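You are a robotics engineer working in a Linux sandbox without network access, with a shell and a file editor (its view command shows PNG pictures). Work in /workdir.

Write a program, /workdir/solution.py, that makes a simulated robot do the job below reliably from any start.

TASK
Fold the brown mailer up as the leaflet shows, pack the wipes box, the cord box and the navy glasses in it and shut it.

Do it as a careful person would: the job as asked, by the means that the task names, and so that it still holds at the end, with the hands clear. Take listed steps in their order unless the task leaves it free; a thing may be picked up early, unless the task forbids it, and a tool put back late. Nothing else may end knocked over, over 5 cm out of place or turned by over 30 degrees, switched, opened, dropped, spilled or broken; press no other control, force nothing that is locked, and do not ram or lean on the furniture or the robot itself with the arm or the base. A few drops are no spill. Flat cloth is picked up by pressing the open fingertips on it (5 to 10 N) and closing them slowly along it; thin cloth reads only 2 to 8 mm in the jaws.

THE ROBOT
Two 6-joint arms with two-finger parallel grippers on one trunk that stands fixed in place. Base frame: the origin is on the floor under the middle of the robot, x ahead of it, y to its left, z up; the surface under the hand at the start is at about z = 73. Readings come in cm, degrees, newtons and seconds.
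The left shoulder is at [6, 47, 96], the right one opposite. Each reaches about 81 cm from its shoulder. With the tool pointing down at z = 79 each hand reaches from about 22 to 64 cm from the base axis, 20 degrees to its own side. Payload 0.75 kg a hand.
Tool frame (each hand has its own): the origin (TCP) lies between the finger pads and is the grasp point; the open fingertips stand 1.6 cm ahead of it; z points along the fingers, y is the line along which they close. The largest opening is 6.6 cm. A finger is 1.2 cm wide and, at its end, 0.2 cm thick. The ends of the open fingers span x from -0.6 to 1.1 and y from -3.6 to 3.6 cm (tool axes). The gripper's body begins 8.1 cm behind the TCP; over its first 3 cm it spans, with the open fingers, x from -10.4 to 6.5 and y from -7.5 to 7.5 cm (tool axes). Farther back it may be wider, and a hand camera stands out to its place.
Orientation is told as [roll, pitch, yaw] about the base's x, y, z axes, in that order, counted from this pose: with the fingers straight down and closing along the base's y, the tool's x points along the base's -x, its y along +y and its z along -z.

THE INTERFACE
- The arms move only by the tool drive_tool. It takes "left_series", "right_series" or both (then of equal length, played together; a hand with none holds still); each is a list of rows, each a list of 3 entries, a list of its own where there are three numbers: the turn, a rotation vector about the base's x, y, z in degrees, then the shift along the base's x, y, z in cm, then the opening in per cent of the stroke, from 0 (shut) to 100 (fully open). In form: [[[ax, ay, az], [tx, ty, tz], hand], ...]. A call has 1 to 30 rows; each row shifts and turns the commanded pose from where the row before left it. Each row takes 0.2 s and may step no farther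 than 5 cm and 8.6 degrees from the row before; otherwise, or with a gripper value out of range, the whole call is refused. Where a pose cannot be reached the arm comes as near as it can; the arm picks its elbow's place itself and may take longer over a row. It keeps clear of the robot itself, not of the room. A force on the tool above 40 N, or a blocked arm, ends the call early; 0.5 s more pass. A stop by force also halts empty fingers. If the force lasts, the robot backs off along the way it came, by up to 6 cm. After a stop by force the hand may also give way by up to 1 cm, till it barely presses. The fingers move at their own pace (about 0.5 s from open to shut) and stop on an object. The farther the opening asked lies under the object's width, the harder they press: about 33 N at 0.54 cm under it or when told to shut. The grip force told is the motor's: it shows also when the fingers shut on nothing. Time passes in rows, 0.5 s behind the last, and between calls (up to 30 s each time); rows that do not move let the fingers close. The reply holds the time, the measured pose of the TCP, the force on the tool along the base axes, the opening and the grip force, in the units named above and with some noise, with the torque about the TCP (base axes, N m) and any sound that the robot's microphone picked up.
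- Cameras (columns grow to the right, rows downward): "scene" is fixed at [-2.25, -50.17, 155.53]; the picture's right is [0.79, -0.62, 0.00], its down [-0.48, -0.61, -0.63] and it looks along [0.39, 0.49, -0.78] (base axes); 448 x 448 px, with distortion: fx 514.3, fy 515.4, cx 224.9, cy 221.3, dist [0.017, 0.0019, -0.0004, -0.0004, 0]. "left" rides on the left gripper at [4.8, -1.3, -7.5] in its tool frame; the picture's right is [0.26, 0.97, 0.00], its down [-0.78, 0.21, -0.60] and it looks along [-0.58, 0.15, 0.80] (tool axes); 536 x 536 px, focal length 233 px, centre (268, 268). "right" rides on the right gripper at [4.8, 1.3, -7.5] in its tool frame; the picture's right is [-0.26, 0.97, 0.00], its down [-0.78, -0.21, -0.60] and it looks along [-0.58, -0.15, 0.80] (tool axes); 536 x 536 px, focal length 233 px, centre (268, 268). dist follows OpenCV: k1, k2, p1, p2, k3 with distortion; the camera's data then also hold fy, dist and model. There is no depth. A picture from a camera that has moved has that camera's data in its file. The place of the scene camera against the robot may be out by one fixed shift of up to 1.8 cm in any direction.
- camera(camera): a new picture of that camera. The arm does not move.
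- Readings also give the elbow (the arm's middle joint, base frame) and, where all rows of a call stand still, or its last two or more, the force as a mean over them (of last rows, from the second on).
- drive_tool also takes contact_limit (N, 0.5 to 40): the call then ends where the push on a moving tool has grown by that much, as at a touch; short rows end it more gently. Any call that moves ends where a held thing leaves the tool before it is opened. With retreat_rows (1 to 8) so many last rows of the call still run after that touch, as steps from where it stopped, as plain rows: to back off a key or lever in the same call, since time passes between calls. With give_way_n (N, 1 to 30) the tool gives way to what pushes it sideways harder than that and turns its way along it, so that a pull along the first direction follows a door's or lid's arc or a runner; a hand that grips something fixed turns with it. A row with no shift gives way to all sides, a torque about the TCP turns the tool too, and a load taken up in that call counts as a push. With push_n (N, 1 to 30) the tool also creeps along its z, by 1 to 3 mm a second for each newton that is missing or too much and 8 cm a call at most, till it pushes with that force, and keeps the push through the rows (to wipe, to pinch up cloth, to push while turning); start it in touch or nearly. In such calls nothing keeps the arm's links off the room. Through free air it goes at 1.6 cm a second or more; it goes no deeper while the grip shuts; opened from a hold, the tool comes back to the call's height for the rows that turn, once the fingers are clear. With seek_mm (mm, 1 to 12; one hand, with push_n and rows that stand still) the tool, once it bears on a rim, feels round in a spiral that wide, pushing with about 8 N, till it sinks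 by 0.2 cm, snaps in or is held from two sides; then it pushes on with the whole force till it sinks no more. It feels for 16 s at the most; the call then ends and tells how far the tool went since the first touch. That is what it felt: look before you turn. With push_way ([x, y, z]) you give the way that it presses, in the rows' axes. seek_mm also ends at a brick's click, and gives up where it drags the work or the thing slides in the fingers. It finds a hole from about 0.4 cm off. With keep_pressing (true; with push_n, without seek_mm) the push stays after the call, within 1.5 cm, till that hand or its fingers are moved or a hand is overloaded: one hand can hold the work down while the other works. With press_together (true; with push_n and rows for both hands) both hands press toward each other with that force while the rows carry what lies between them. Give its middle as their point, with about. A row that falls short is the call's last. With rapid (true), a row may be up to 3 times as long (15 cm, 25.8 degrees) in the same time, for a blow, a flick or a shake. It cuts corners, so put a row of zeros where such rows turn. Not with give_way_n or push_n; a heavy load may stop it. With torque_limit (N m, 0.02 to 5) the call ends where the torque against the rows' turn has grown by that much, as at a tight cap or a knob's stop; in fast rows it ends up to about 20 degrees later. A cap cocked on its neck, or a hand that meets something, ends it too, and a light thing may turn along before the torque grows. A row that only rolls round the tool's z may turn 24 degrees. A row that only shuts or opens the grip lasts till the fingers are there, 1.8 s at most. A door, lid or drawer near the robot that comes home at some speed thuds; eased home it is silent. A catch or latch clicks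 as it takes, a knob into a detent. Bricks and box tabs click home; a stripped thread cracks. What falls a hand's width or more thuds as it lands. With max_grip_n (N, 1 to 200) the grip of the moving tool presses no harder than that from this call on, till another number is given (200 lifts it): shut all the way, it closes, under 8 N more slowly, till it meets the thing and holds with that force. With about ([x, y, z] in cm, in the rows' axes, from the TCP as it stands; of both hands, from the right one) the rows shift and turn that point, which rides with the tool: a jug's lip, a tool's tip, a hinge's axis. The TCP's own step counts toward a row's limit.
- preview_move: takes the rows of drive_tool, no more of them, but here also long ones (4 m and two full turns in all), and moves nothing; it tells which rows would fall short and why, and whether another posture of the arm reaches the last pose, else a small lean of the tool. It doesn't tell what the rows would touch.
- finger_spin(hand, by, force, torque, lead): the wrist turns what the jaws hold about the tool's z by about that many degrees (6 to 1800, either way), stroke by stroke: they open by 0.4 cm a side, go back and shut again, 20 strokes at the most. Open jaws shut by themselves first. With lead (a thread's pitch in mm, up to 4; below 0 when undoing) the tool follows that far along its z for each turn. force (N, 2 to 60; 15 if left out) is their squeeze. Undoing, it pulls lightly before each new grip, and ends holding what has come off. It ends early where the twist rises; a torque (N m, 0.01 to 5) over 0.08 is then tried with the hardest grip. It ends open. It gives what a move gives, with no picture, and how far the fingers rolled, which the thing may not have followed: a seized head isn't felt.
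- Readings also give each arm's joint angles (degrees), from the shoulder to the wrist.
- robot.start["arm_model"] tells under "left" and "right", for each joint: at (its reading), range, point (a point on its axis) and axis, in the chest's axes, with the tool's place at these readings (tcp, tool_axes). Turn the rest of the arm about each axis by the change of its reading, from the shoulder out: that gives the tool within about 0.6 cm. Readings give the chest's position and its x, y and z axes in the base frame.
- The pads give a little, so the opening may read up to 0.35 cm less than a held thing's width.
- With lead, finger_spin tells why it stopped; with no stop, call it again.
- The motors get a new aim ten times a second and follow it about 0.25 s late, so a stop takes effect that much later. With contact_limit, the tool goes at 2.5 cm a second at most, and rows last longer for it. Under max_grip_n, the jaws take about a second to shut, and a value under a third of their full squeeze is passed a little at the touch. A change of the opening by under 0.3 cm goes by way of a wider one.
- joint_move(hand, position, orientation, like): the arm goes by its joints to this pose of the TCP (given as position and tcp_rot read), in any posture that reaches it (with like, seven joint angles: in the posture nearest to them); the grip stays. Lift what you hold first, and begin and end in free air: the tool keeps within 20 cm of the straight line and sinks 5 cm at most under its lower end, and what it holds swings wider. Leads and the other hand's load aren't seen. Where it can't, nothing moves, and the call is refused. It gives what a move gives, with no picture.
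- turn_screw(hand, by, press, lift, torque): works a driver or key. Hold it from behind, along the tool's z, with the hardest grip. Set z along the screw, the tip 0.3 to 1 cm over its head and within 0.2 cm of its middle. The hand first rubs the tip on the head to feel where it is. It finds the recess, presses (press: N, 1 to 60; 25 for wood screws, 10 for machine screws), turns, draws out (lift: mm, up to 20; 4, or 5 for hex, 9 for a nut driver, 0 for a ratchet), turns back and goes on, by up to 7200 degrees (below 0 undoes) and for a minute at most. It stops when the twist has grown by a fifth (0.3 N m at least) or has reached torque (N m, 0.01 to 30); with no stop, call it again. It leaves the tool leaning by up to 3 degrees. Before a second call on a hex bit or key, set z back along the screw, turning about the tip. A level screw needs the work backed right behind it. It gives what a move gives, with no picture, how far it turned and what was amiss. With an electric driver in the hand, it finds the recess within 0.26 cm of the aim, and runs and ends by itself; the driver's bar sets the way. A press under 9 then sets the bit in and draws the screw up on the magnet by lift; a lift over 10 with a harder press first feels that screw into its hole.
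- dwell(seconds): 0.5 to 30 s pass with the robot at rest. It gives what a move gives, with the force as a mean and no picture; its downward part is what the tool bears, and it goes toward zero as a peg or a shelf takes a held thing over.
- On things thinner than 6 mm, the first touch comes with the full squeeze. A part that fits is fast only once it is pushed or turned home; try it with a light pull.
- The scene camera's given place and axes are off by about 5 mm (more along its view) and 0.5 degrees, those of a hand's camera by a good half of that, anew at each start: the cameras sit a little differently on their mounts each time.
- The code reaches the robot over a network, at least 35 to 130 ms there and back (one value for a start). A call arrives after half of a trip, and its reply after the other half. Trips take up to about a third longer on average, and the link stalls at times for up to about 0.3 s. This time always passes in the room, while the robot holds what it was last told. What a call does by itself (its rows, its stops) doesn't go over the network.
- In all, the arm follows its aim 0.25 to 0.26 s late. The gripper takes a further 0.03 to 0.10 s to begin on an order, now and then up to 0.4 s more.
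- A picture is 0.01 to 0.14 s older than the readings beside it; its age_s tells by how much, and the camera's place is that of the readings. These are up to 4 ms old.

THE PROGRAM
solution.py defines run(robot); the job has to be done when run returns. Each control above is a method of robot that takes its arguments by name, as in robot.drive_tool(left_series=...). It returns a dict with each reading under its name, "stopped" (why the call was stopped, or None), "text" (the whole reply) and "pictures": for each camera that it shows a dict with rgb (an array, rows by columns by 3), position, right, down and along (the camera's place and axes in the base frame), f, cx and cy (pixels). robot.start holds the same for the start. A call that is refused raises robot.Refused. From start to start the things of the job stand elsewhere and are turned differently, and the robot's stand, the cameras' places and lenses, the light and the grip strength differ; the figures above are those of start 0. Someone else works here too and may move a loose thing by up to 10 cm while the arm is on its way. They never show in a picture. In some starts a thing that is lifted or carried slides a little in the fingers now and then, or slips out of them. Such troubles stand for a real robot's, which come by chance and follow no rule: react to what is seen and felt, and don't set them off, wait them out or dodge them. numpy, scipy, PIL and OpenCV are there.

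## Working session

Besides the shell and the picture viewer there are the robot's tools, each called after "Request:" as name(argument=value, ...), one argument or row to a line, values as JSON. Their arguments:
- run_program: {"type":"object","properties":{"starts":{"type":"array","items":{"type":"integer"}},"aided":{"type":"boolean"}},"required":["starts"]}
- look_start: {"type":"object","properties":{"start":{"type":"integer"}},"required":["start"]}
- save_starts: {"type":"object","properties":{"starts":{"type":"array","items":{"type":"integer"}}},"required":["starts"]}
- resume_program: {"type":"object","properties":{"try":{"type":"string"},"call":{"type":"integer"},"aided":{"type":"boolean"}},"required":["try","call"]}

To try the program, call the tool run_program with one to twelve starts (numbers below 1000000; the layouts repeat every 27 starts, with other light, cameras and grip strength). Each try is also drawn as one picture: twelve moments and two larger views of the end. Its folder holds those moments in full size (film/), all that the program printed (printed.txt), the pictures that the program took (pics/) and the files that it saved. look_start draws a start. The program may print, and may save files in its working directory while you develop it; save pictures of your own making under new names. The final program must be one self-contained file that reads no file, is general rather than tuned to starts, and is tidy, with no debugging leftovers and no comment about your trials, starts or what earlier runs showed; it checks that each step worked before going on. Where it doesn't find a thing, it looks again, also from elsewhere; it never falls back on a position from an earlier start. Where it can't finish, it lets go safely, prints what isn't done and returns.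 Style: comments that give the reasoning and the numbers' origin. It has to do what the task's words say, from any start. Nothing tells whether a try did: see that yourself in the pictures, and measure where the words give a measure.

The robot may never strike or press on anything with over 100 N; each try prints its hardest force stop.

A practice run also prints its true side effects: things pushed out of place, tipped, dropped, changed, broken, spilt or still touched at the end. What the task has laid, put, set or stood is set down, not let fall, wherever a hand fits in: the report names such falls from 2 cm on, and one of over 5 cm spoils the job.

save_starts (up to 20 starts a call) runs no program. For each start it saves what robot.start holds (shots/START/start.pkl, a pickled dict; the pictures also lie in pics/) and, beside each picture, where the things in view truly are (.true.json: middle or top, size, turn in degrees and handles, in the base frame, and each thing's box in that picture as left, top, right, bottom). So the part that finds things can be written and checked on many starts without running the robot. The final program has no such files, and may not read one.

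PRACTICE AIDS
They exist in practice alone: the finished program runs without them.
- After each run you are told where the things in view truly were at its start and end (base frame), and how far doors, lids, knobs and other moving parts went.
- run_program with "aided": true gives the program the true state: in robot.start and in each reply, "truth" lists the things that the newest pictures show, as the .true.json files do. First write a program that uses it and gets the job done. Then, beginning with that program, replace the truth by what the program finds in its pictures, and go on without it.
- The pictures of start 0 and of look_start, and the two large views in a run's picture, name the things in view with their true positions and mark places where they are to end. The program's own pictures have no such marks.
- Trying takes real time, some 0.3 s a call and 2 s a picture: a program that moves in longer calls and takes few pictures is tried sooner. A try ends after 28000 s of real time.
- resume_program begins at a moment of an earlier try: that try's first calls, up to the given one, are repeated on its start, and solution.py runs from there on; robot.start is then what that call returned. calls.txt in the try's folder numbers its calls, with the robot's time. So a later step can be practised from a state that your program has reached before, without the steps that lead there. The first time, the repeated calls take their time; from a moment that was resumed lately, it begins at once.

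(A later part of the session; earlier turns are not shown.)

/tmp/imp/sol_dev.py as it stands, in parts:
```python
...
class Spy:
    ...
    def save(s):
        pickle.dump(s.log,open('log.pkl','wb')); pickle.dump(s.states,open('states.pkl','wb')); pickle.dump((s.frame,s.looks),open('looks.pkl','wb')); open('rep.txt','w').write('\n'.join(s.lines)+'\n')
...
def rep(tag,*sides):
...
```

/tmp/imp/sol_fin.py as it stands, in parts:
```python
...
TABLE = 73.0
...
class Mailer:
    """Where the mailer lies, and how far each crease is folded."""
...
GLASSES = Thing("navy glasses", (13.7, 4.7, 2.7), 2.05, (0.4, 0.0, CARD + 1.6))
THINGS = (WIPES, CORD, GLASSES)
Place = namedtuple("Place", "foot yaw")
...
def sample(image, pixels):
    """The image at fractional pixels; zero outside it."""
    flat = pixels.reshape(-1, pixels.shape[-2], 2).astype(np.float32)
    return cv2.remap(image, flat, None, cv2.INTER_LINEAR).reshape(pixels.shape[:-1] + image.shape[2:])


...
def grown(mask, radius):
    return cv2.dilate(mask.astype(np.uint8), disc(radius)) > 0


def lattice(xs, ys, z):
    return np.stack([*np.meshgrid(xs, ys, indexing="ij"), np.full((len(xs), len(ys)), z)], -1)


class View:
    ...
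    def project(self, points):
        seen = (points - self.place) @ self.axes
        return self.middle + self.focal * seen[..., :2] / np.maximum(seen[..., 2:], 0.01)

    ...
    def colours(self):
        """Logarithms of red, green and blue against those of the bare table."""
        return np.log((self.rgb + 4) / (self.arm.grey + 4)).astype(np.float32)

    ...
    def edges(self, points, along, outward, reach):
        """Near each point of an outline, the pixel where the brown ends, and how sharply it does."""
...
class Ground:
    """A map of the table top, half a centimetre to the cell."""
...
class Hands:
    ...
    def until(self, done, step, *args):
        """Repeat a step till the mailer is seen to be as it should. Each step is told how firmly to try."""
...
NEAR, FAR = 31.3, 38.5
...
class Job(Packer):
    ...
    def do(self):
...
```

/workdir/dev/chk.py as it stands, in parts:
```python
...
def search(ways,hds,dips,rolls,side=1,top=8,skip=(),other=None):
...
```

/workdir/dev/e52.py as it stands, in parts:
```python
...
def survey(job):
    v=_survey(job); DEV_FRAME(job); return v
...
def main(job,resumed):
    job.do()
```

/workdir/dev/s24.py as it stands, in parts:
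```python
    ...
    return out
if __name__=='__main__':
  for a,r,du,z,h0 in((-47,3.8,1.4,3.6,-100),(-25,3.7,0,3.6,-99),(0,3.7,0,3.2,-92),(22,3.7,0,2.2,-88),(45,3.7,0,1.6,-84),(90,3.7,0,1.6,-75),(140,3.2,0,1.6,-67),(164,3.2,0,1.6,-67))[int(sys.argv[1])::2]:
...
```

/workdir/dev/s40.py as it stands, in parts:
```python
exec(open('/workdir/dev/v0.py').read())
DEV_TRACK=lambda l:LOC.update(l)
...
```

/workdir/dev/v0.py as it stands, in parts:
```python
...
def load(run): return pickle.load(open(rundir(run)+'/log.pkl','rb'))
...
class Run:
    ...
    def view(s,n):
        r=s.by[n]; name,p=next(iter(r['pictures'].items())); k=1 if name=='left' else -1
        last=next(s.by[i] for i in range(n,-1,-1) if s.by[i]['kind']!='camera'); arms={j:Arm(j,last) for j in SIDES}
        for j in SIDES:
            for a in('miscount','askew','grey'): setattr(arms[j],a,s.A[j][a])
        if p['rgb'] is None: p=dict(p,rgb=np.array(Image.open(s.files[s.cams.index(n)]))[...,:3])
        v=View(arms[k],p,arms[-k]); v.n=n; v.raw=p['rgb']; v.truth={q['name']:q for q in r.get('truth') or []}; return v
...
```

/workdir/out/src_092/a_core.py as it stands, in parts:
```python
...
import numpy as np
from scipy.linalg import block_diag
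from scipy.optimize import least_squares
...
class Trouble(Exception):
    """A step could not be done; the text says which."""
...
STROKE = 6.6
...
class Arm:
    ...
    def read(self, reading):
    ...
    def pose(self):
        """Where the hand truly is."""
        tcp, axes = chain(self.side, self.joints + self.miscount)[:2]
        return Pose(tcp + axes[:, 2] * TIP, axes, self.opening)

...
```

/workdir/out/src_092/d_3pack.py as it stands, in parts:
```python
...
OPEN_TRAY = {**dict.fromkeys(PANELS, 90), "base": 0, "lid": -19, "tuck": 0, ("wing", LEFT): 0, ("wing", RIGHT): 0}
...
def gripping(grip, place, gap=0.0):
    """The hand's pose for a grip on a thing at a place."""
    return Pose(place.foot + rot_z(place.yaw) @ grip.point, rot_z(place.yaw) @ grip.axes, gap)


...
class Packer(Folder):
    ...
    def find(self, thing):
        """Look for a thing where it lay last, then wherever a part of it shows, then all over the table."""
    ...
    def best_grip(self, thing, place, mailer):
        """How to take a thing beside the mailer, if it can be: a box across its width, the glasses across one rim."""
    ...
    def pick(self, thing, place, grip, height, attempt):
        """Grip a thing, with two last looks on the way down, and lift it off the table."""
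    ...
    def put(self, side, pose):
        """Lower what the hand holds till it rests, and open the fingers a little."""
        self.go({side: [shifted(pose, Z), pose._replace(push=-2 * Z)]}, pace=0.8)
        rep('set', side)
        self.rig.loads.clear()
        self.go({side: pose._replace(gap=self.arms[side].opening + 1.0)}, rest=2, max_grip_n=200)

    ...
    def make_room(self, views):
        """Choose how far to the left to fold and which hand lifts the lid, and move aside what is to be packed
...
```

```bash
cd /workdir && cp -r src out/src_093; ls runs/093_start155/pics | grep png | tail -60 | tr '\n' ' '; echo; grep -vE "^[0-9]+ [0-9.]+ s (drive_tool|camera)$" runs/093_start155/calls.txt | head; sed -n 60,275p src/d_3pack.py
```

```text
502_right.png 509_left.png 510_right.png 512_left.png 513_right.png 515_left.png 516_right.png 518_left.png 519_right.png 522_right.png 526_right.png 530_right.png 537_left.png 538_right.png 540_left.png 541_right.png 543_left.png 544_right.png 546_left.png 547_right.png 550_right.png 553_right.png 555_right.png 563_left.png 564_right.png 566_left.png 567_right.png 569_left.png 570_right.png 572_left.png 573_right.png 576_right.png 579_right.png 583_right.png 591_left.png 592_right.png 594_left.png 595_right.png 597_left.png 598_right.png 600_left.png 601_right.png 605_right.png 607_right.png 609_right.png 617_left.png 618_right.png 620_left.png 621_right.png 623_left.png 624_right.png 626_left.png 627_right.png 630_right.png 634_right.png 636_right.png 644_left.png 645_right.png 647_left.png 648_right.png 
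            whole, place = spot_thing(self.overlook(points.pop(0)), thing)
            if whole:
                self.places[thing] = place
                DEV_THING(thing, place)
                return place
            if place and len(followed) < 8 and all(np.linalg.norm(place.foot - foot) > 3 for foot in followed):
                followed.append(place.foot)
                points.insert(0, place.foot)
        raise Trouble(f"the {thing.name} was not found")

    def ease(self, grip, place, mailer):
        """How much room the joints and the hand have in a grip on a thing at a place; under 0.7 is too little."""
        pose, arm = gripping(grip, place, STROKE), self.arms[grip.side]
        # Within 4 degrees of its ends, the arm no longer settles where it is sent.
        room = min(arm.slack(pose), arm.slack(shifted(pose, 9 * Z))) - 3.3
        if room < 0.7:
            return room
        hand = np.vstack([hand_points(grip.side, shifted(pose, up * Z)) for up in (0, 7)])
        return min(room, mailer.distance(hand), deck_distance(hand), 3)

    def best_grip(self, thing, place, mailer):
        """How to take a thing beside the mailer, if it can be: a box across its width, the glasses across one rim."""
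        if thing is GLASSES:
            holds, points = [aim(0, 90, 0), aim(0, 90, 180)], [vec(-3.2, 0, 0.9), vec(3.2, 0, 0.9)]
        else:
            holds, points = [aim(heading, 70, roll) for heading in (0, 180) for roll in (0, 180)], [vec(0, 0, 0.55)]

        def merit(grip):
            pose = gripping(grip, place, STROKE)
            # The leaflet stands behind the work, from x = 59 on, and leans back by half its height.
            ahead = ((hand_points(grip.side, pose) - TABLE * Z) @ vec(1, 0, -0.5)).max() - 57
            tips = self.ground.cover([finger[:8] for finger in hand_parts(grip.side, pose)[:2]])
            return (self.ease(grip, place, mailer) - abs(self.arms[grip.side].joints_for(pose)[5]) / 200
                    + grip.side * place.foot[1] / 20 - max(ahead, 0) / 3
                    - (grown(tips, 2) & self.ground.clutter).sum() / 20)

        grips = itertools.starmap(Grip, itertools.product(SIDES, points, holds))
        return max((grip for grip in grips if self.ease(grip, place, mailer) > 0.7), key=merit, default=None)

    def pick(self, thing, place, grip, height, attempt):
        """Grip a thing, with two last looks on the way down, and lift it off the table."""
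        side = grip.side
        self.travel({side: shifted(gripping(grip, place, STROKE), 7 * Z)}, 0, 0.3)
        for last in (False, True):
            whole, seen = spot_thing(self.view(side), thing)
            rep(f'hover {whole} {seen and (seen.foot - place.foot)[:2]}')
            there = seen and np.linalg.norm(seen.foot - place.foot) < 2.5
            if not there and (whole or attempt % 2 == 0):
                self.places[thing] = seen or place
                raise Trouble(f"the {thing.name} is no longer where it was")
            if whole and (not last or np.linalg.norm(seen.foot - place.foot) > 0.5):
                place = Place(seen.foot, place.yaw + wrap(seen.yaw - place.yaw, 180))
            DEV_THING(thing, place)
            pose = gripping(grip, place, STROKE)
            self.place({side: at_height(pose, thing.size[2] + 1.2)}, within=0.2)
        self.place({side: pose}, pace=1.0, within=0.25)
        self.go({side: pose._replace(gap=0.0)}, rest=5, max_grip_n=GRIP)
        rep('grip', side)
        if abs(self.arms[side].opening - thing.size[1] + 0.2) > 0.6:
            raise Trouble(f"the {thing.name} was missed")
        load = skin([corners_of(thing, place)])
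        self.rig.loads[side] = (load - pose.tip) @ pose.axes
        # An end that lies under the robot's deck is drawn out first.
        self.source = shifted(pose._replace(gap=0.0), max(0.0, DECK + 1.5 - load[:, 0].min()) * X)
        self.go({side: [shifted(self.arms[side].goal, Z), shifted(self.source, Z), shifted(self.source, height * Z)]},
                pace=1.5)

    def put(self, side, pose):
        """Lower what the hand holds till it rests, and open the fingers a little."""
        self.go({side: [shifted(pose, Z), pose._replace(push=-2 * Z)]}, pace=0.8)
        rep('set', side)
        self.rig.loads.clear()
        self.go({side: pose._replace(gap=self.arms[side].opening + 1.0)}, rest=2, max_grip_n=200)

    def on_top(self, thing, start, place):
        """The hand that slides a box from a start, and its pose with the box at a place. It leans to reach far."""
        side = self.nearer_hand(start.foot)
        reach = start.foot - shoulder(side)
        axes = aim(atan2(reach[1], reach[0]), np.interp(np.hypot(*reach[:2]), (52, 70, 76), (70, 50, 36)))
        return side, Pose(place.foot + thing.size[2] * Z - axes @ lowest_spot(axes, 0), axes, 2.4)

    def free_place(self, thing, places, barred, tray, care=1.0):
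        """The nearest place outside the barred cells where a thing has room, and can be gripped beside the tray.

        The margins shrink with `care`, from 1 down to 0.
        """
        def claim(other):
            """A thing that is out of reach needs a lane toward the robot as well."""
            corners = corners_of(other, places[other], care)
            in_reach = self.best_grip(other, places[other], tray)
            return corners if in_reach else np.vstack([corners, corners - 8 * care * X])

        ground, place = self.ground, places[thing]
        grip = self.best_grip(thing, place, self.mailer)
        others = ground.cover([claim(other) for other in places if other is not thing])
        taken = ground.clutter | grown(~ground.table, 2) | others | ground.cover(self.mailer.corners())
        # What can be gripped is carried over the blank and the other things; anything else has to slide.
        in_way = (ground.clutter if grip else taken) & ~ground.cover([corners_of(thing, place, 0.5)])
        options = []
        for spin in range(-60, 61, 15) if grip else [0]:
            feet = ground.room_for(corners_of(thing, Place(0, place.yaw + spin), 0.5 + 0.7 * care), taken | barred)
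            options += [(np.linalg.norm(foot - place.foot) + abs(spin) / 15, Place(foot, place.yaw + spin))
                        for foot in feet]
        for _, new in sorted(options, key=lambda option: option[0])[:600]:
            hold = grip or self.best_grip(thing, new, tray)
            way = np.vstack([corners_of(thing, place), corners_of(thing, new)])
            if (hold and self.ease(hold, new, tray) > 1 + 1.5 * care and not (ground.cover([way]) & in_way).any()
                    and (grip or self.mailer.distance(hand_points(*self.on_top(thing, place, new))) > 1)):
                return new
        return None

    def move_aside(self, thing, barred, tray, attempt):
        """Take a thing to the nearest free place. A box that is too far off to grip slides under the fingertips."""
        place = self.find(thing)
        grip = self.best_grip(thing, place, self.mailer)
        new = self.free_place(thing, self.places, barred, tray, 1 - attempt / FIRMEST)
        if not new:
            raise Trouble(f"there is no room for the {thing.name}")
        rep(f'aside {new}')
        if grip:
            self.pick(thing, place, grip, 3.5, attempt)
            self.go({grip.side: shifted(gripping(grip, new), 3.5 * Z)}, pace=1.5)
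            self.put(grip.side, gripping(grip, new))
        else:
            (side, first), (_, last) = (self.on_top(thing, place, there) for there in (place, new))
            load, pull = -(8 + 2 * attempt) * Z, 3 * unit(new.foot - place.foot)
            self.travel({side: shifted(first, Z)}, 4, 0.3)
            self.go({side: [first, first._replace(push=load)]}, pace=0.7)
            rep('on top', side)
            self.go({side: last._replace(push=load + pull)}, pace=0.7)
            rep('slid', side)
            self.go({side: [last._replace(push=load), shifted(last, 2 * Z)]}, pace=0.7, free=True)
        self.places[thing] = new
        self.find(thing)

    def work_area(self, y, hand):
        """The cells which the blank and the low parts of the hands pass over, for folding at that y."""
        def patch(x, us, vs):
            return np.array([(x + u, y + v) for u in us for v in vs])

        stages = [self.mailer.toward(NEAR, y, share).corners() for share in np.linspace(0, 1, 4)]
        swept = [np.vstack(panel) for panel in zip(*stages)]
        swept.append(patch(NEAR, (0, FAR - NEAR + 5.5), (-SIDE_END, SIDE_END)))
        # Fingers get under the side strips' ends, and a camera passes low beside the tuck flap.
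        return grown(self.ground.cover(swept), 1) | self.ground.cover(
            [patch(FAR, (-4.5, 2), (-27.3, 27.3)), patch(NEAR, (18.5, 24), (0, 20 * hand))])

    def make_room(self, views):
        """Choose how far to the left to fold and which hand lifts the lid, and move aside what is to be packed
        if it lies there."""
        def in_way(thing, area):
            return (self.ground.cover([corners_of(thing, self.places[thing])]) & area).sum() > 2

        def tray(plan):
            return Mailer(FAR, plan[0], 0, OPEN_TRAY)

        def cost(plan):
            area = self.work_area(*plan)
            under = self.ground.cover([np.array([(FAR + u, plan[0] + v) for u in (-4, 2) for v in (-25, 25)])])
            return (abs(plan[0] - plan[1]) / 8 + sum(in_way(thing, area) for thing in THINGS)
                    + (area & grown(self.ground.clutter, 2)).sum() / 30 + (under & ~self.ground.table).sum() / 8)

        def can_clear(plan):
            places, area = dict(self.places), self.work_area(*plan)
            for thing in THINGS:
                if in_way(thing, area):
                    places[thing] = self.free_place(thing, places, area, tray(plan))
                    if not places[thing]:
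                        return False
            return True

        def needs_fetching(thing):
            return (not self.best_grip(thing, self.places[thing], tray(plan))
                    and self.free_place(thing, self.places, area, tray(plan)))

        views = views + [self.overlook(point) for point in SEARCH[:6]]
        for thing in THINGS:
            sightings = (spot_thing(view, thing) for view in views[::-1])
            self.places[thing] = next((place for whole, place in sightings if whole), None) or self.find(thing)
        self.ground = Ground(views, self.mailer, self.places)
        # Both arms can do all steps while the mailer is within 7 cm of the middle.
        plans = sorted(((y * hand, hand) for y in range(-2, 8) for hand in SIDES), key=cost)
        plan = next((plan for plan in plans if can_clear(plan)), plans[0])
        area = self.work_area(*plan)
        rep(f'spot {plan} cost {cost(plan):.1f}')
        for thing in THINGS:
            self.until(lambda _: not in_way(thing, area), self.move_aside, thing, area, tray(plan))
        # What would be out of reach later is easier to fetch now, while the lid is not in the way.
        for thing in filter(needs_fetching, THINGS):
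            self.until(lambda _: not (in_way(thing, area) or needs_fetching(thing)),
                       self.move_aside, thing, area, tray(plan))
        return plan

    def berth(self, thing):
        return Place(self.mailer.centre + self.mailer.axes @ thing.berth, self.mailer.yaw + 90 * (thing is GLASSES))

    def laying(self, thing, grip):
        """The hand's pose that lays a thing in its berth. Leaning the hand toward the robot keeps it off the lid."""
        foot, yaw = self.berth(thing)
        if thing is not GLASSES:
            return gripping(grip, Place(foot, yaw + (0 if grip.axes[0, 2] > 0 else 180)))
        pose = max((gripping(grip, Place(foot + 0.3 * Z, yaw + flip)) for flip in (0, 180)),
                   key=self.arms[grip.side].slack)
        return pose._replace(axes=turn(-8 * self.mailer.axes[:, 1]) @ pose.axes)

    def carry_in(self, thing, grip):
        side, arm = grip.side, self.arms[grip.side]
        self.travel({side: shifted(at_height(self.laying(thing, grip), 9.5), -self.mailer.axes[:, 0])})
        self.glance()
        goal = self.laying(thing, grip)
        self.place({side: at_height(goal, 8.5)})
        self.put(side, goal)
        over = shifted(at_height(arm.goal, 9.5), -2 * self.mailer.axes[:, 0])
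        self.go({side: [at_height(arm.goal, 8.5), over, over._replace(gap=STROKE)]}, pace=1.5, rest=2, free=True)

    def is_berthed(self, thing, place):
```

View /workdir/runs/093_start155/film.png

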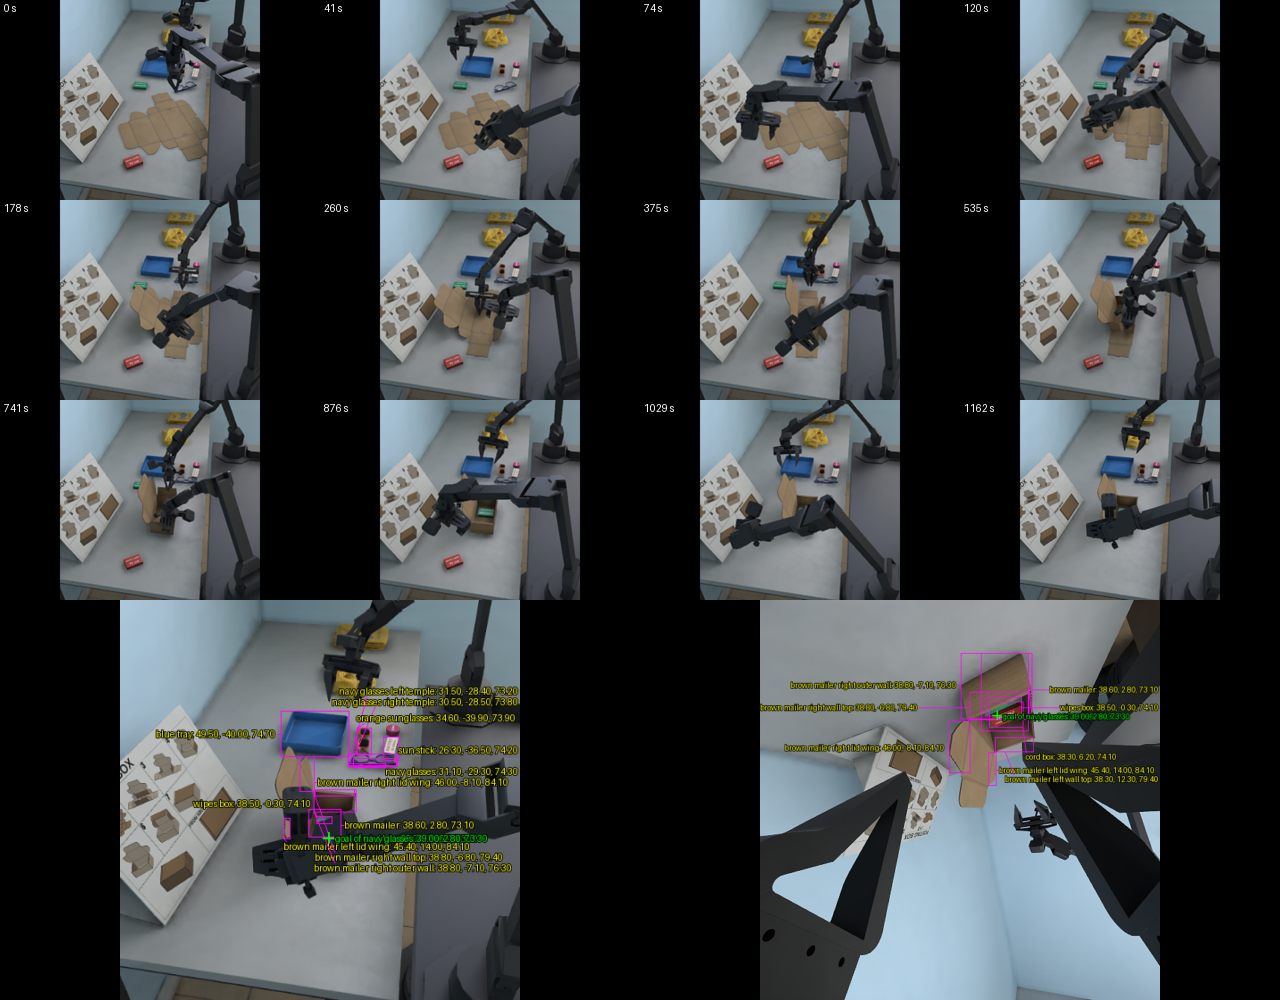

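```bash
cd /workdir && python3 - <<'E'
from PIL import Image
n=[522,526,530,555,583,636]
im=Image.new('RGB',(3*420,2*420))
for i,k in enumerate(n): im.paste(Image.open(f'runs/093_start155/pics/{k}_right.png').resize((420,420)),(i%3*420,i//3*420))
im.save('out/f155.png')
E
sed -n 275,330p src/d_3pack.py; grep -n "^class Ground" -A48 src/c_*.py | cut -d- -f3- | cut -c1-130; grep -n "^GLASSES\|^def corners_of\|^def gripping" -A3 src/*.py | cut -c1-150
```

```text
    def is_berthed(self, thing, place):
        """Whether a thing leaves room for the next, and for the tuck flap, which comes down aslant at the front."""
        berth = self.berth(thing)
        along, across, _ = abs((place.foot - berth.foot) @ self.mailer.axes)
        front = ((corners_of(thing, place) - self.mailer.centre) @ self.mailer.axes @ (1, 0, -0.25)).min()
        rep(f'berth {along:.1f} {across:.1f} {wrap(place.yaw - berth.yaw, 180):.0f} front {front:.1f}')
        return along < 1.5 and across < 1.2 and abs(wrap(place.yaw - berth.yaw, 180)) < 12 and front > -4.8

    def lay_again(self, side, thing, place):
        """Grip a thing in the tray anew and lay it in its berth. False if the fingers do not fit beside it."""
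        def taking(goal):
            return Pose(place.foot + spin @ (goal.tip - berth.foot), spin @ goal.axes, min(thing.size[1] + 1.6, STROKE))

        berth = self.berth(thing)
        spin = rot_z(wrap(place.yaw - berth.yaw, 180))
        grips = ([Grip(side, vec(x, 0, 0.9), aim(0, 90)) for x in (-3.2, 3.2)] if thing is GLASSES else
                 [Grip(side, vec(x, 0, 0.9), aim(0, 80, 180)) for x in np.linspace(-2, 2, 9)])
        # The fingers are wedges, and fit between the walls only near the middle.
        goal = min((self.laying(thing, grip) for grip in grips),
                   key=lambda pose: np.linalg.norm((pose.tip + taking(pose).tip) / 2 - self.mailer.centre))
        start = taking(goal)
        tips = start.tip + np.outer((-0.5, 0.5), start.gap * start.axes[:, 1])
        at_wall = (abs((tips - self.mailer.centre) @ self.mailer.axes)[:, :2] > (4.0, 7.4)).any()
        if at_wall or self.arms[side].slack(start) < 2:
            return False
        self.travel({side: at_height(start, 8.5)}, 0, 0.2)
        self.go({side: start}, pace=0.8)
        self.go({side: start._replace(gap=0.0)}, rest=5, max_grip_n=GRIP)
        rep('regrip', side)
        self.go({side: shifted(self.arms[side].goal, Z)})
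        self.put(side, goal)
        self.go({side: at_height(self.arms[side].goal, 8.5)}, pace=1.5, free=True)
        return True

    def straighten(self, side, thing):
        """Check how a thing lies in the tray, and bring it to its berth if it has slid in the fingers or dropped."""
        for attempt in range(TRIES + 1):
            _, place = spot_thing(self.view(side), thing, thing.berth[2])
            DEV_THING(thing, place) if place else None
            if attempt == TRIES or (place and self.is_berthed(thing, place)):
                return
            if attempt and not (place and self.lay_again(side, thing, place)):
                return
            # With the camera on the lid's side, the whole bottom shows.
            self.travel({side: self.mailer.pose(side, (-2, 1, 11.5), aim(0, 72, 180), STROKE)})
            self.glance()

    def shows_inside(self, thing, views):
        return any(lies_inside(view, thing, self.mailer) for view in views if view.place[2] > TABLE + 16)

    def pack(self, thing, attempt):
        side = self.nearer_hand(self.places[thing].foot)
        # After a slip the thing may have dropped into the tray.
        if not (attempt and self.shows_inside(thing, self.look())):
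            place = self.find(thing)
            grip = self.best_grip(thing, place, self.mailer)
src/c_3things.py:66:class Ground:
    """A map of the table top, half a centimetre to the cell."""
    CELL = 0.5
    XS, YS = np.arange(10, 80, CELL), np.arange(-60, 55, CELL)

    def __init__(self, views, mailer, places):
        points = lattice(self.XS, self.YS, TABLE)
        bare = shown = marked = 0
        for view in views:
            pixels, colours = view.project(points), view.colours()
            # Shadows are soft, while things as pale as the table still have sharp edges.
            sharp = cv2.morphologyEx(cv2.GaussianBlur(colours[..., 1], (0, 0), 1), cv2.MORPH_GRADIENT, np.ones((5, 5)))
            colours, clear = sample(colours, pixels), sample(view.clear, pixels) > 0.99
            steep = np.linalg.norm((points - view.place)[..., :2], axis=2) < view.place[2] - TABLE
            marked = marked + (clear & steep) * (grown(clear & (sample(sharp, pixels) > 0.2), 2) - 0.55)
            grey = clear & (np.ptp(colours, axis=2) < 0.13)
            if grey.any():
                bare = bare + (grey & (abs(colours[..., 1] - np.median(colours[grey, 1]) + 0.2) < 0.45))
                shown = shown + clear
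        bare = (bare >= 0.5 * shown) & (shown >= 2)
        own = self.cover(mailer.corners()) | self.cover([corners_of(*item, 2.0) for item in places.items()])
        # The table's top is convex, so it is the hull of the wide bare patches round the blank.
        self.table = np.zeros(bare.shape, np.uint8)
        _, patches = cv2.connectedComponents(grown(~grown(~bare, 4), 4).astype(np.uint8))
        beside = np.setdiff1d(patches[grown(own, 2) & (points[..., 0] > mailer.centre[0])], 0)
        paint(self.table, np.argwhere(np.isin(patches, beside) | self.cover(mailer.corners()[2:5]))[:, ::-1])
        self.table = self.table > 0
        marked = ~grown(~grown((marked > 0) & ~grown(own, 4) & ~grown(~self.table, 4), 3), 4)
        self.clutter = grown(~grown(~self.table | (bare & ~marked) | grown(own, 3), 2), 2)

    def cover(self, bodies):
        """The cells under convex bodies."""
        mask = np.zeros((len(self.XS), len(self.YS)), np.uint8)
        for corners in bodies:
            paint(mask, (corners[:, 1::-1] - (self.YS[0], self.XS[0])) / self.CELL)
        return mask > 0

    def room_for(self, corners, taken):
        """The points, a centimetre apart, at which a body keeps off the taken cells."""
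        stencil = np.zeros((41, 41), np.uint8)
        paint(stencil, corners[:, 1::-1] / self.CELL + 20)
        free = cv2.dilate(taken.astype(np.uint8), stencil, borderValue=1) == 0
        return lattice(self.XS, self.YS, TABLE)[::2, ::2][free[::2, ::2]]
src/b_model.py:144:GLASSES = Thing("navy glasses", (13.7, 4.7, 2.7), 2.05, (0.4, 0.0, CARD + 1.6))
src/b_model.py-145-THINGS = (WIPES, CORD, GLASSES)
src/b_model.py-146-Place = namedtuple("Place", "foot yaw")
--
src/c_3things.py:5:def corners_of(thing, place, margin=0.0):
src/c_3things.py-6-    half = vec(*thing.size[:2]) / 2 + margin
src/c_3things.py-7-    return np.array(list(itertools.product(*zip(-half, half), (0, thing.size[2])))) @ rot_z(place.yaw).T + place.foot
src/c_3things.py-8-
--
src/d_3pack.py:11:def gripping(grip, place, gap=0.0):
src/d_3pack.py-12-    """The hand's pose for a grip on a thing at a place."""
src/d_3pack.py-13-    return Pose(place.foot + rot_z(place.yaw) @ grip.point, rot_z(place.yaw) @ grip.axes, gap)
src/d_3pack.py-14-
```

View /workdir/out/f155.png

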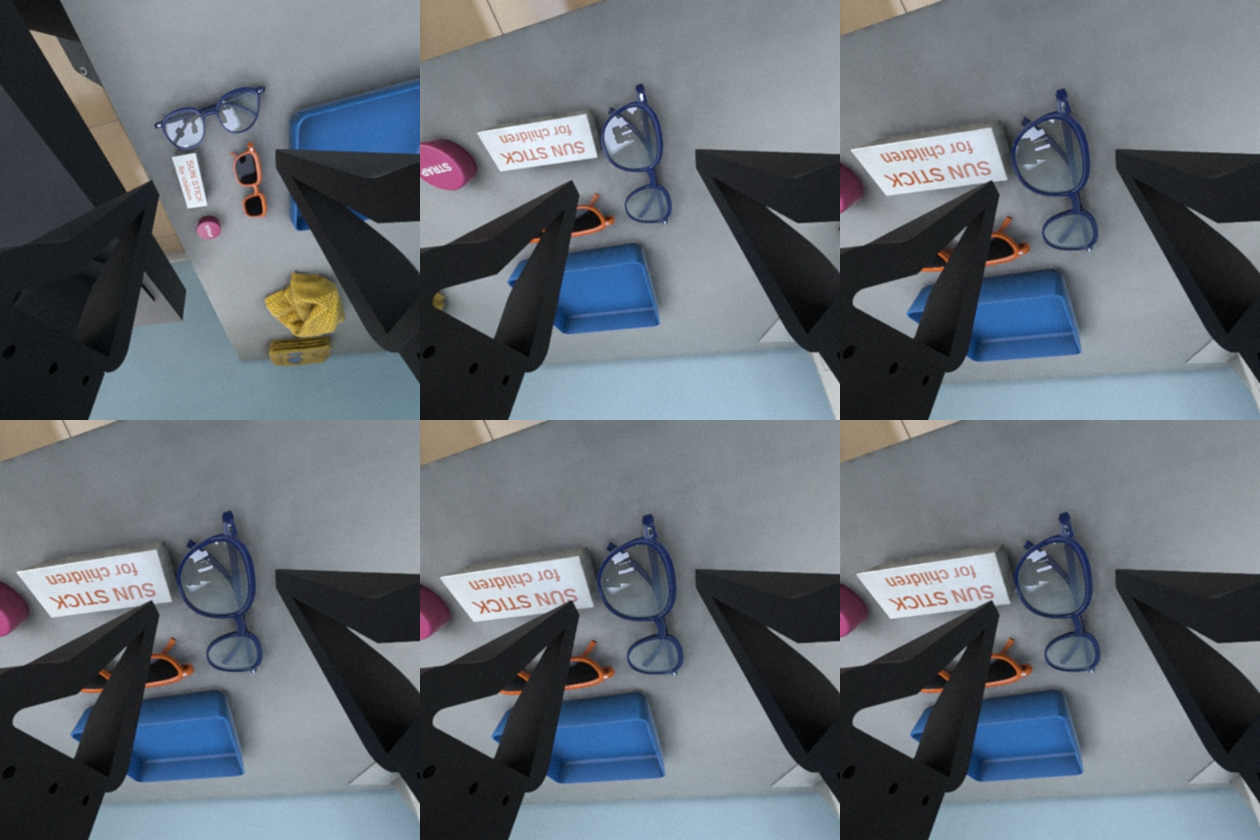

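```bash
cd /workdir && sed -n 15,28p src/d_3pack.py; sed -n 330,350p src/d_3pack.py; grep -n "def is_free" -A5 src/a_core.py; python3 - <<'E'
f='src/d_3pack.py'; s=open(f).read()
for a,b in (('''        self.place({side: pose}, pace=1.0, within=0.25)
''','''        if not self.rig.place({side: pose}, pace=1.0, within=0.25):
            self.blocked.append(pose.tip)
            raise Trouble(f"a finger met something beside the {thing.name}")
'''),('''        pose, arm = gripping(grip, place, STROKE), self.arms[grip.side]
''','''        pose, arm = gripping(grip, place, STROKE), self.arms[grip.side]
        if any(np.linalg.norm(pose.tip - tip) < 2.5 for tip in self.blocked):
            return 0.0
''')):
    assert s.count(a)==1,a; s=s.replace(a,b)
open(f,'w').write(s)
open('dev/e57.py','w').write(open('dev/e52.py').read().replace("    job.do()","""    plan=job.make_room(job.survey()); tray=Mailer(FAR,plan[0],0,OPEN_TRAY); done=[]
    def test(attempt):
        place=job.find(GLASSES); grip=job.best_grip(GLASSES,place,tray); rep(f'grip {grip and grip.point} {place}')
        job.pick(GLASSES,place,grip,3.5,attempt); job.put(grip.side,job.source); done.append(1)
    job.until(lambda _:done,test)"""))
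E
```

```text
def at_height(pose, height):
    return shifted(pose, (TABLE + height - pose.tip[2]) * Z)


class Packer(Folder):
    """Finds the three things, clears them out of the way of the folding, and lays them in the tray."""

    def __init__(self, robot):
        super().__init__(robot)
        self.ground = None
        self.places = {}    # where each thing that is still to be packed was last seen
        self.source = None  # the pose in which the last thing was gripped

            grip = self.best_grip(thing, place, self.mailer)
            if not grip:
                for other in self.places:
                    self.find(other)
                self.move_aside(thing, False, self.mailer, attempt)
                return
            self.pick(thing, place, grip, 7, attempt)
            self.carry_in(thing, grip)
            side = grip.side
        self.straighten(side, thing)
        if self.shows_inside(thing, [self.view(side), *self.look()]):
            del self.places[thing]
213:    def is_free(self):
214-        """In free air a hand reads under 5 N, unless friction shows in that; 7 N push it off by 0.5 cm or more."""
215-        return np.linalg.norm(self.force) < 7 or self.miss(self.goal) < 0.4
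216-
217-    def resume(self, push=np.zeros(3)):
218-        """Plan on from where the hand is, exerting that force."""
```

```bash
cd /workdir && python3 - <<'E'
f='src/d_3pack.py'; s=open(f).read()
a="        self.source = None  # the pose in which the last thing was gripped\n"
open(f,'w').write(s.replace(a,a+"        self.blocked = []   # the grips where a finger came down on something that the map does not show\n"))
E
./mk e57 && cp solution.py /tmp/imp/sol_dev.py && (cd /tmp/imp && python3 -c "import sol_dev")
```

```text
(no output)
```

Request:
resume_program(
  try="093_start155",
  call=0,
  aided=true,
)

```text
refused: call: 1 to 596 in that try
```

```bash
cd /workdir && cp out/solution_093.py solution.py; d=$(ls -d runs/094_start155); awk '/ spot /{f=1} f' $d/rep.txt | grep -v "glasses at\|hover" | cut -c1-170
```

```text
ls: cannot access 'runs/094_start155': No such file or directory
awk: fatal: cannot open file `/rep.txt' for reading: No such file or directory
```

```bash
cd /workdir && ./mk e57
```

```text
(no output)
```

Request:
run_program(
  starts=[155],
  aided=true,
)

```text
start 155: the program ran to its end; ended at 98 s after 71 calls; force stops 0; side effects: none; picture: runs/094_start155/film.png
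truly, at the start (base frame, cm): brown mailer middle [32.7, 4.1, 73.1], turned -59.0 degrees; wipes box middle [56.0, -20.4, 73.8], turned 2.0 degrees; brown mailer inside top [33.0, 4.3, 73.3], turned -59.0 degrees; cord box middle [47.3, 30.8, 73.8], turned -144.0 degrees; navy glasses middle [31.4, -23.0, 74.3], turned 32.0 degrees; brown mailer left back ear middle [33.7, 18.4, 73.1], turned to 0.0 degrees (shut 90.0, open 0.0); brown mailer left outer wall middle [26.1, 15.3, 73.1], turned to -0.0 degrees (shut 90.0, open 0.0); brown mailer back wall middle [39.9, 8.3, 73.1], turned to -0.0 degrees (shut 90.0, open 0.0); brown mailer left wall top middle [24.3, 18.3, 73.1], turned to -0.0 degrees (shut 90.0, open 0.0); navy glasses right temple middle [30.5, -22.5, 73.8], turned to 87.6 degrees (shut 88.0, open 0.0); navy glasses left temple middle [31.3, -22.0, 73.2], turned to 85.0 degrees (shut 85.0, open 0.0); brown mailer left lid wing middle [41.2, 21.9, 73.1], turned to 0.0 degrees (shut 90.0, open 0.0); brown mailer right front ear middle [31.7, -10.2, 73.1], turned to -0.0 degrees (shut 90.0, open 0.0); brown mailer left inner wall middle [22.6, 21.2, 73.1], turned to -0.0 degrees (shut 90.0, open 0.0); brown mailer left front ear middle [19.7, 10.1, 73.1], turned to -0.0 degrees (shut 90.0, open 0.0); brown mailer lid middle [46.8, 12.5, 73.1], turned to -0.0 degrees (shut 90.0, open 0.0)
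truly, at the end (base frame, cm): brown mailer middle [32.7, 4.1, 73.1], turned -59.0 degrees; wipes box middle [56.0, -20.4, 73.8], turned 2.0 degrees; brown mailer inside top [33.0, 4.3, 73.3], turned -59.0 degrees; cord box middle [47.3, 30.8, 73.8], turned -144.0 degrees; navy glasses middle [28.1, -27.4, 74.3], turned -12.0 degrees; navy glasses left temple middle [28.7, -26.6, 73.2], turned to 85.0 degrees (shut 85.0, open 0.0); navy glasses right temple middle [27.8, -26.5, 73.8], turned to 87.7 degrees (shut 88.0, open 0.0); sun stick middle [26.3, -36.5, 74.2], turned -94.0 degrees; orange sunglasses middle [34.6, -39.9, 73.9], turned -87.0 degrees; brown mailer right front ear middle [31.7, -10.2, 73.1], turned to -0.0 degrees (shut 90.0, open 0.0); strap tin middle [26.3, -46.5, 74.0], turned -90.0 degrees; brown mailer right inner wall middle [42.8, -13.0, 73.1], turned to -0.0 degrees (shut 90.0, open 0.0); brown mailer right wall top middle [41.1, -10.1, 73.1], turned to -0.0 degrees (shut 90.0, open 0.0); blue tray middle [49.5, -40.0, 74.7], turned -90.0 degrees; brown mailer right outer wall middle [39.3, -7.1, 73.1], turned to -0.0 degrees (shut 90.0, open 0.0); brown mailer left lid wing middle [41.2, 21.9, 73.1], turned to 0.0 degrees (shut 90.0, open 0.0)
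truly, parts that move: brown mailer left back ear turns from 90 (shut) to 0 (open) degrees: 0 at the start, 0 to 0 on the way, 0 at the end; brown mailer left outer wall turns from 90 (shut) to 0 (open) degrees: -0 at the start, -0 to -0 on the way, -0 at the end; brown mailer back wall turns from 90 (shut) to 0 (open) degrees: -0 at the start, -0 to -0 on the way, -0 at the end; brown mailer left wall top turns from 90 (shut) to 0 (open) degrees: -0 at the start, -0 to -0 on the way, -0 at the end; navy glasses right temple turns from 88 (shut) to 0 (open) degrees: 87.6 at the start, 87.6 to 87.7 on the way, 87.7 at the end; navy glasses left temple turns from 85 (shut) to 0 (open) degrees: 85 at the start, 84.9 to 85 on the way, 85 at the end; brown mailer left lid wing turns from 90 (shut) to 0 (open) degrees: 0 at the start, 0 to 0 on the way, 0 at the end; brown mailer right front ear turns from 90 (shut) to 0 (open) degrees: -0 at the start, -0 to -0 on the way, -0 at the end
END 98s real 131s;
```

```bash
cd /workdir && cp out/solution_093.py solution.py; d=$(ls -d runs/09[45]_start155|tail -1); echo $d; awk '/ spot /{f=1} f' $d/rep.txt | grep -v "glasses at\|hover" | cut -c1-170
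```

```text
runs/094_start155
37 spot (3, 1) cost 1.2: |
37 == move_aside('navy glasses')) 0 t52 |
39 aside Place(foot=([28., -27., 73.]), yaw=-13): |
48 grip: r p[-11.6 -22.3 0.9] e[0.2 0.1 -0. ] F[-1 -1 1] g4.5 |
51 set: r p[-17.4 -26.7 0.8] e[-0. -0. -0.1] F[-2 -1 8] g4.5 |
54 == test() 0 t78 |
56 grip [3.2 0. 0.9] Place(foot=([27.8, -27. , 73. ]), yaw=346): |
68 grip: r p[-17.6 -26.7 0.9] e[-0.1 -0.1 -0. ] F[0 0 0] g4.5 |
70 set: r p[-17.7 -26.9 0.8] e[-0.3 -0.4 -0.1] F[0 -1 10] g4.5 |
71 END: |
```

```bash
cd /workdir && cat > dev/s46.py <<'E'
import pickle,zlib,glob,numpy as np
XS,YS=np.arange(10,80,.5),np.arange(-60,55,.5); o=[]
for d in sorted(glob.glob('runs/08[458]_start*')+glob.glob('runs/09[24]_start*')):
    try: S=pickle.load(open(d+'/states.pkl','rb')); L=pickle.load(open(d+'/log.pkl','rb'))
    except Exception: continue
    G=next((g for n in sorted(S) for g in [pickle.loads(zlib.decompress(S[n]))[4]] if g),None)
    q=next((q for r in L for q in r.get('truth') or [] if q['name']=='sun stick'),None)
    if not G or not q: continue
    x,y=q['middle'][:2]; m=(abs(XS-x)<1.2)[:,None]&((YS>y)&(YS<y+4))[None]
    o.append((round(G['clutter'][m].mean(),2),d[6:].replace('_start','_')))
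print(len(o),' '.join(f'{b}:{a}' for a,b in sorted(o)[:16])); print(q)
E
python3 dev/s46.py; grep -n "class Run" -A22 dev/v0.py | cut -c1-200
```

```text
16:class Run:
17-    def __init__(s,run):
18-        s.name=run; s.d=rundir(run); s.L=load(run); S=pickle.load(open(s.d+'/states.pkl','rb')); s.S=S
19-        b=S[max(S)]; st=pickle.loads(b if b[0]==128 else zlib.decompress(b)); s.A=st[0]
20-        if os.path.exists(s.d+'/looks.pkl'): s.frame,s.looks=pickle.load(open(s.d+'/looks.pkl','rb'))
21-        s.cams=[r['n'] for r in s.L if r['kind']=='camera']; s.by={r['n']:r for r in s.L}
22-        s.files=sorted(glob.glob(s.d+'/pics/*.png'),key=lambda f:int(os.path.basename(f).split('_')[0]))[-len(s.cams):]
23-        b=S[min(S)]
24-        if b[0]==128: M=pickle.loads(b)[1]; s.m=Mailer(*M['centre'][:2],M['yaw'])
25-        else: M=pickle.loads(zlib.decompress(b))[1]; s.m=M and Mailer(*M)
26-    def view(s,n):
27-        r=s.by[n]; name,p=next(iter(r['pictures'].items())); k=1 if name=='left' else -1
28-        last=next(s.by[i] for i in range(n,-1,-1) if s.by[i]['kind']!='camera'); arms={j:Arm(j,last) for j in SIDES}
29-        for j in SIDES:
30-            for a in('miscount','askew','grey'): setattr(arms[j],a,s.A[j][a])
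31-        if p['rgb'] is None: p=dict(p,rgb=np.array(Image.open(s.files[s.cams.index(n)]))[...,:3])
32-        v=View(arms[k],p,arms[-k]); v.n=n; v.raw=p['rgb']; v.truth={q['name']:q for q in r.get('truth') or []}; return v
33-    def places(s,upto=40):
34-        T={}
35-        for r in s.L[:upto]: T.update({q['name']:q for q in r.get('truth') or []})
36-        T0={}
37-        for r in s.L[:24]: T0.update({q['name']:q for q in r.get('truth') or []})
38-        t=true_mailer(T0); R=rot_z(s.m.yaw-t.yaw)Traceback (most recent call last):
  File "/workdir/dev/s46.py", line 9, in <module>
    x,y=q['middle'][:2]; m=(abs(XS-x)<1.2)[:,None]&((YS>y)&(YS<y+4))[None]
        ~^^^^^^^^^^
KeyError: 'middle'
```

```bash
cd /workdir && sed -i "s/q\['middle'\]\[:2\]/next(v for k,v in q.items() if isinstance(v,(list,tuple)) and len(v)==3 and v[2]>70)[:2]/" dev/s46.py && python3 dev/s46.py | cut -c1-500; grep -ln "Ground(" dev/s*.py dev/t*.py; sed -n 38,44p dev/v0.py | cut -c1-220
```

```text
43 85_71:0.17 85_79:0.31 88_129:0.43 88_125:0.46 85_74:0.6 88_128:0.63 94_155:0.63 85_75:0.69 85_73:0.91 88_127:0.91 84_59:1.0 84_60:1.0 84_61:1.0 84_62:1.0 84_63:1.0 84_64:1.0
{'name': 'sun stick', 'centre': [26.3, -36.5, 74.2], 'size': [8.5, 3.2, 2.4], 'yaw': -94.0, 'tilt': 0, 'foot_top_z': [73.0, 75.4]}
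dev/t5.py
dev/t9.py
        t=true_mailer(T0); R=rot_z(s.m.yaw-t.yaw)
        return {n:Place(R@(vec(*q['centre'][:2],73)-t.centre)+s.m.centre,q['yaw']+s.m.yaw-t.yaw) for n,q in T.items() if 'yaw' in q and 'centre' in q},T
S66=['66_%d'%s for s in (0,3,4,6,9,10,11,13,17,20,24,26)]
```

```bash
cd /workdir && cat > dev/s47.py <<'E'
exec(open('/workdir/dev/v0.py').read())
def case(name):
    R=Run(name); n=int(re.search(r'^(\d+) spot',open(R.d+'/rep.txt').read(),re.M)[1])
    st=pickle.loads(zlib.decompress(R.S[min(k for k in R.S if k>=n)])); R.A=st[0]
    views=[R.view(k) for k in R.cams if k<=n]
    return R,views,Mailer(*st[1]),{t:Place(*st[5][t.name]) for t in THINGS}
if __name__=='__main__':
    rows=[]
    for name in sys.argv[1:]:
        R,views,m,P=case(name); G=Ground(views,m,P); pts=lattice(G.XS,G.YS,TABLE); sl=np.s_[10:70,10:80]; row=[]
        fine=lattice(np.arange(15,45,1/6),np.arange(-55,-20,1/6),TABLE)
        for v in sorted(views,key=lambda v:np.linalg.norm(v.place[:2]-(26,-38)))[:5]:
            px=v.project(fine); im=(sample(v.raw.astype(np.float32),px)*(0.3+0.7*(sample(v.clear,px)>0.99))[...,None]).astype(np.uint8)
            c=cv2.resize(G.clutter[sl].astype(np.uint8),im.shape[1::-1],interpolation=0); im[cv2.morphologyEx(c,cv2.MORPH_GRADIENT,np.ones((2,2)))>0]=(255,0,0)
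            cv2.putText(im,str(v.place.round().astype(int)),(2,12),0,.4,(255,255,0)); row.append(im)
        rows.append(np.hstack(row))
    Image.fromarray(np.vstack(rows)).save('/workdir/out/g47.png')
E
python3 dev/s47.py 94_155 85_71 88_129
```

```text
(no output)
```

View /workdir/out/g47.png

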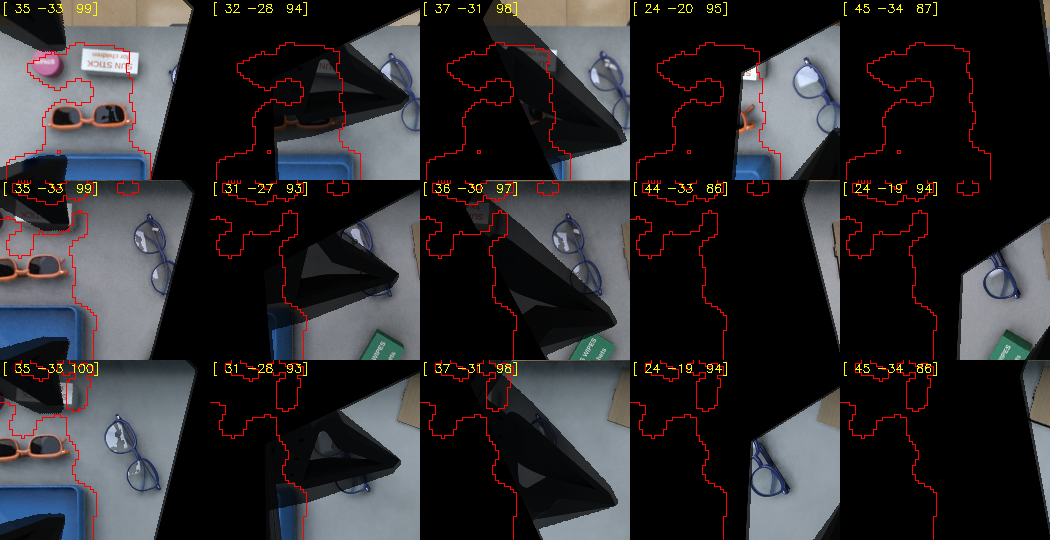

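```bash
cd /workdir && python3 - <<'E'
f='src/c_3things.py'; s=open(f).read()
a=s.index("            steep = np.linalg.norm((points - view.place)"); b=s.index("        bare = (bare >= 0.5 * shown)")
s=s[:a]+'''            grey = clear & (np.ptp(colours, axis=2) < 0.13)
            if not grey.any():
                continue
            light = grey * (colours[..., 1] - np.median(colours[grey, 1]))
            white = light > np.maximum(percentile_filter(light, 65, size=25), 0) + 0.12
            steep = np.linalg.norm((points - view.place)[..., :2], axis=2) < view.place[2] - TABLE
            marked = marked + (clear & steep) * (grown(white | clear & (sample(sharp, pixels) > 0.2), 2) - 0.55)
            bare = bare + (grey & (abs(light + 0.2) < 0.45))
            shown = shown + clear
'''+s[b:]
s=s.replace("# Shadows are soft, while things as pale as the table still have sharp edges.","# Shadows are soft, while pale things have sharp edges or are lighter than the table round them.")
open(f,'w').write(s)
f='src/a_core.py'; s=open(f).read(); i=s.index('from scipy')
open(f,'w').write(s[:i]+'from scipy.ndimage import percentile_filter\n'+s[i:])
E
grep -n "^from\|^import" src/a_core.py | tr '\n' ';'; echo; cat > dev/s48.py <<'E'
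__name__='x'
exec(open('/workdir/dev/s47.py').read())
import time
from multiprocessing import Pool
old=open('/workdir/out/src_093/c_3things.py').read(); i=old.index('class Ground'); NS=dict(globals()); exec(old[i:],NS); Old=NS['Ground']
def one(d):
    name=d[6:].replace('_start','_')
    try: R,views,m,P=case(name)
    except Exception as e: return None
    t=time.process_time(); G=Ground(views,m,P); t=time.process_time()-t; O=Old(views,m,P)
    q=next((q for r in R.L for q in r.get('truth') or [] if q['name']=='sun stick'),None)
    if not q: return None
    x,y=q['centre'][:2]; XS,YS=G.XS,G.YS; on=(abs(XS-x)<1.2)[:,None]&((YS>y)&(YS<y+4))[None]; near=(abs(XS-x)<4)[:,None]&(abs(YS-y)<7)[None]
    work=((XS>20)&(XS<62))[:,None]&(abs(YS)<40)[None]
    extra=G.clutter&~O.clutter&~near&work
    return name,round(O.clutter[on].mean(),2),round(G.clutter[on].mean(),2),int(extra.sum()),int((extra&~grown(O.clutter,2)).sum()),round(t,1)
__name__='__main__'; one.__module__='__main__'
with Pool(6) as p: o=[r for r in p.map(one,sorted(glob.glob('runs/08[458]_start*')+glob.glob('runs/09[24]_start*'))) if r]
print(len(o),'cpu',max(r[5] for r in o)); print('; '.join(f'{r[0]} {r[1]}>{r[2]} +{r[3]}/{r[4]}' for r in o if r[1]<.95 or r[3]>5))
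E
python3 dev/s48.py
```

```text
1:import itertools;2:import re;3:from collections import namedtuple;4:from contextlib import suppress;5:from functools import cache, cached_property;7:import cv2;8:import numpy as np;9:from scipy.ndimage import percentile_filter;10:from scipy.linalg import block_diag;11:from scipy.optimize import least_squares;12:from scipy.spatial import KDTree;13:from scipy.spatial.transform import Rotation;
43 cpu 1.8
85_71 0.17>0.17 +3/0; 85_73 0.91>0.91 +0/0; 85_74 0.6>0.6 +0/0; 85_75 0.69>0.69 +56/50; 85_78 1.0>1.0 +67/27; 85_79 0.31>0.31 +0/0; 88_125 0.46>0.46 +2/0; 88_127 0.91>0.91 +0/0; 88_128 0.63>0.63 +0/0; 88_129 0.43>0.43 +33/12; 92_141 1.0>1.0 +19/7; 94_155 0.63>0.63 +0/0
```

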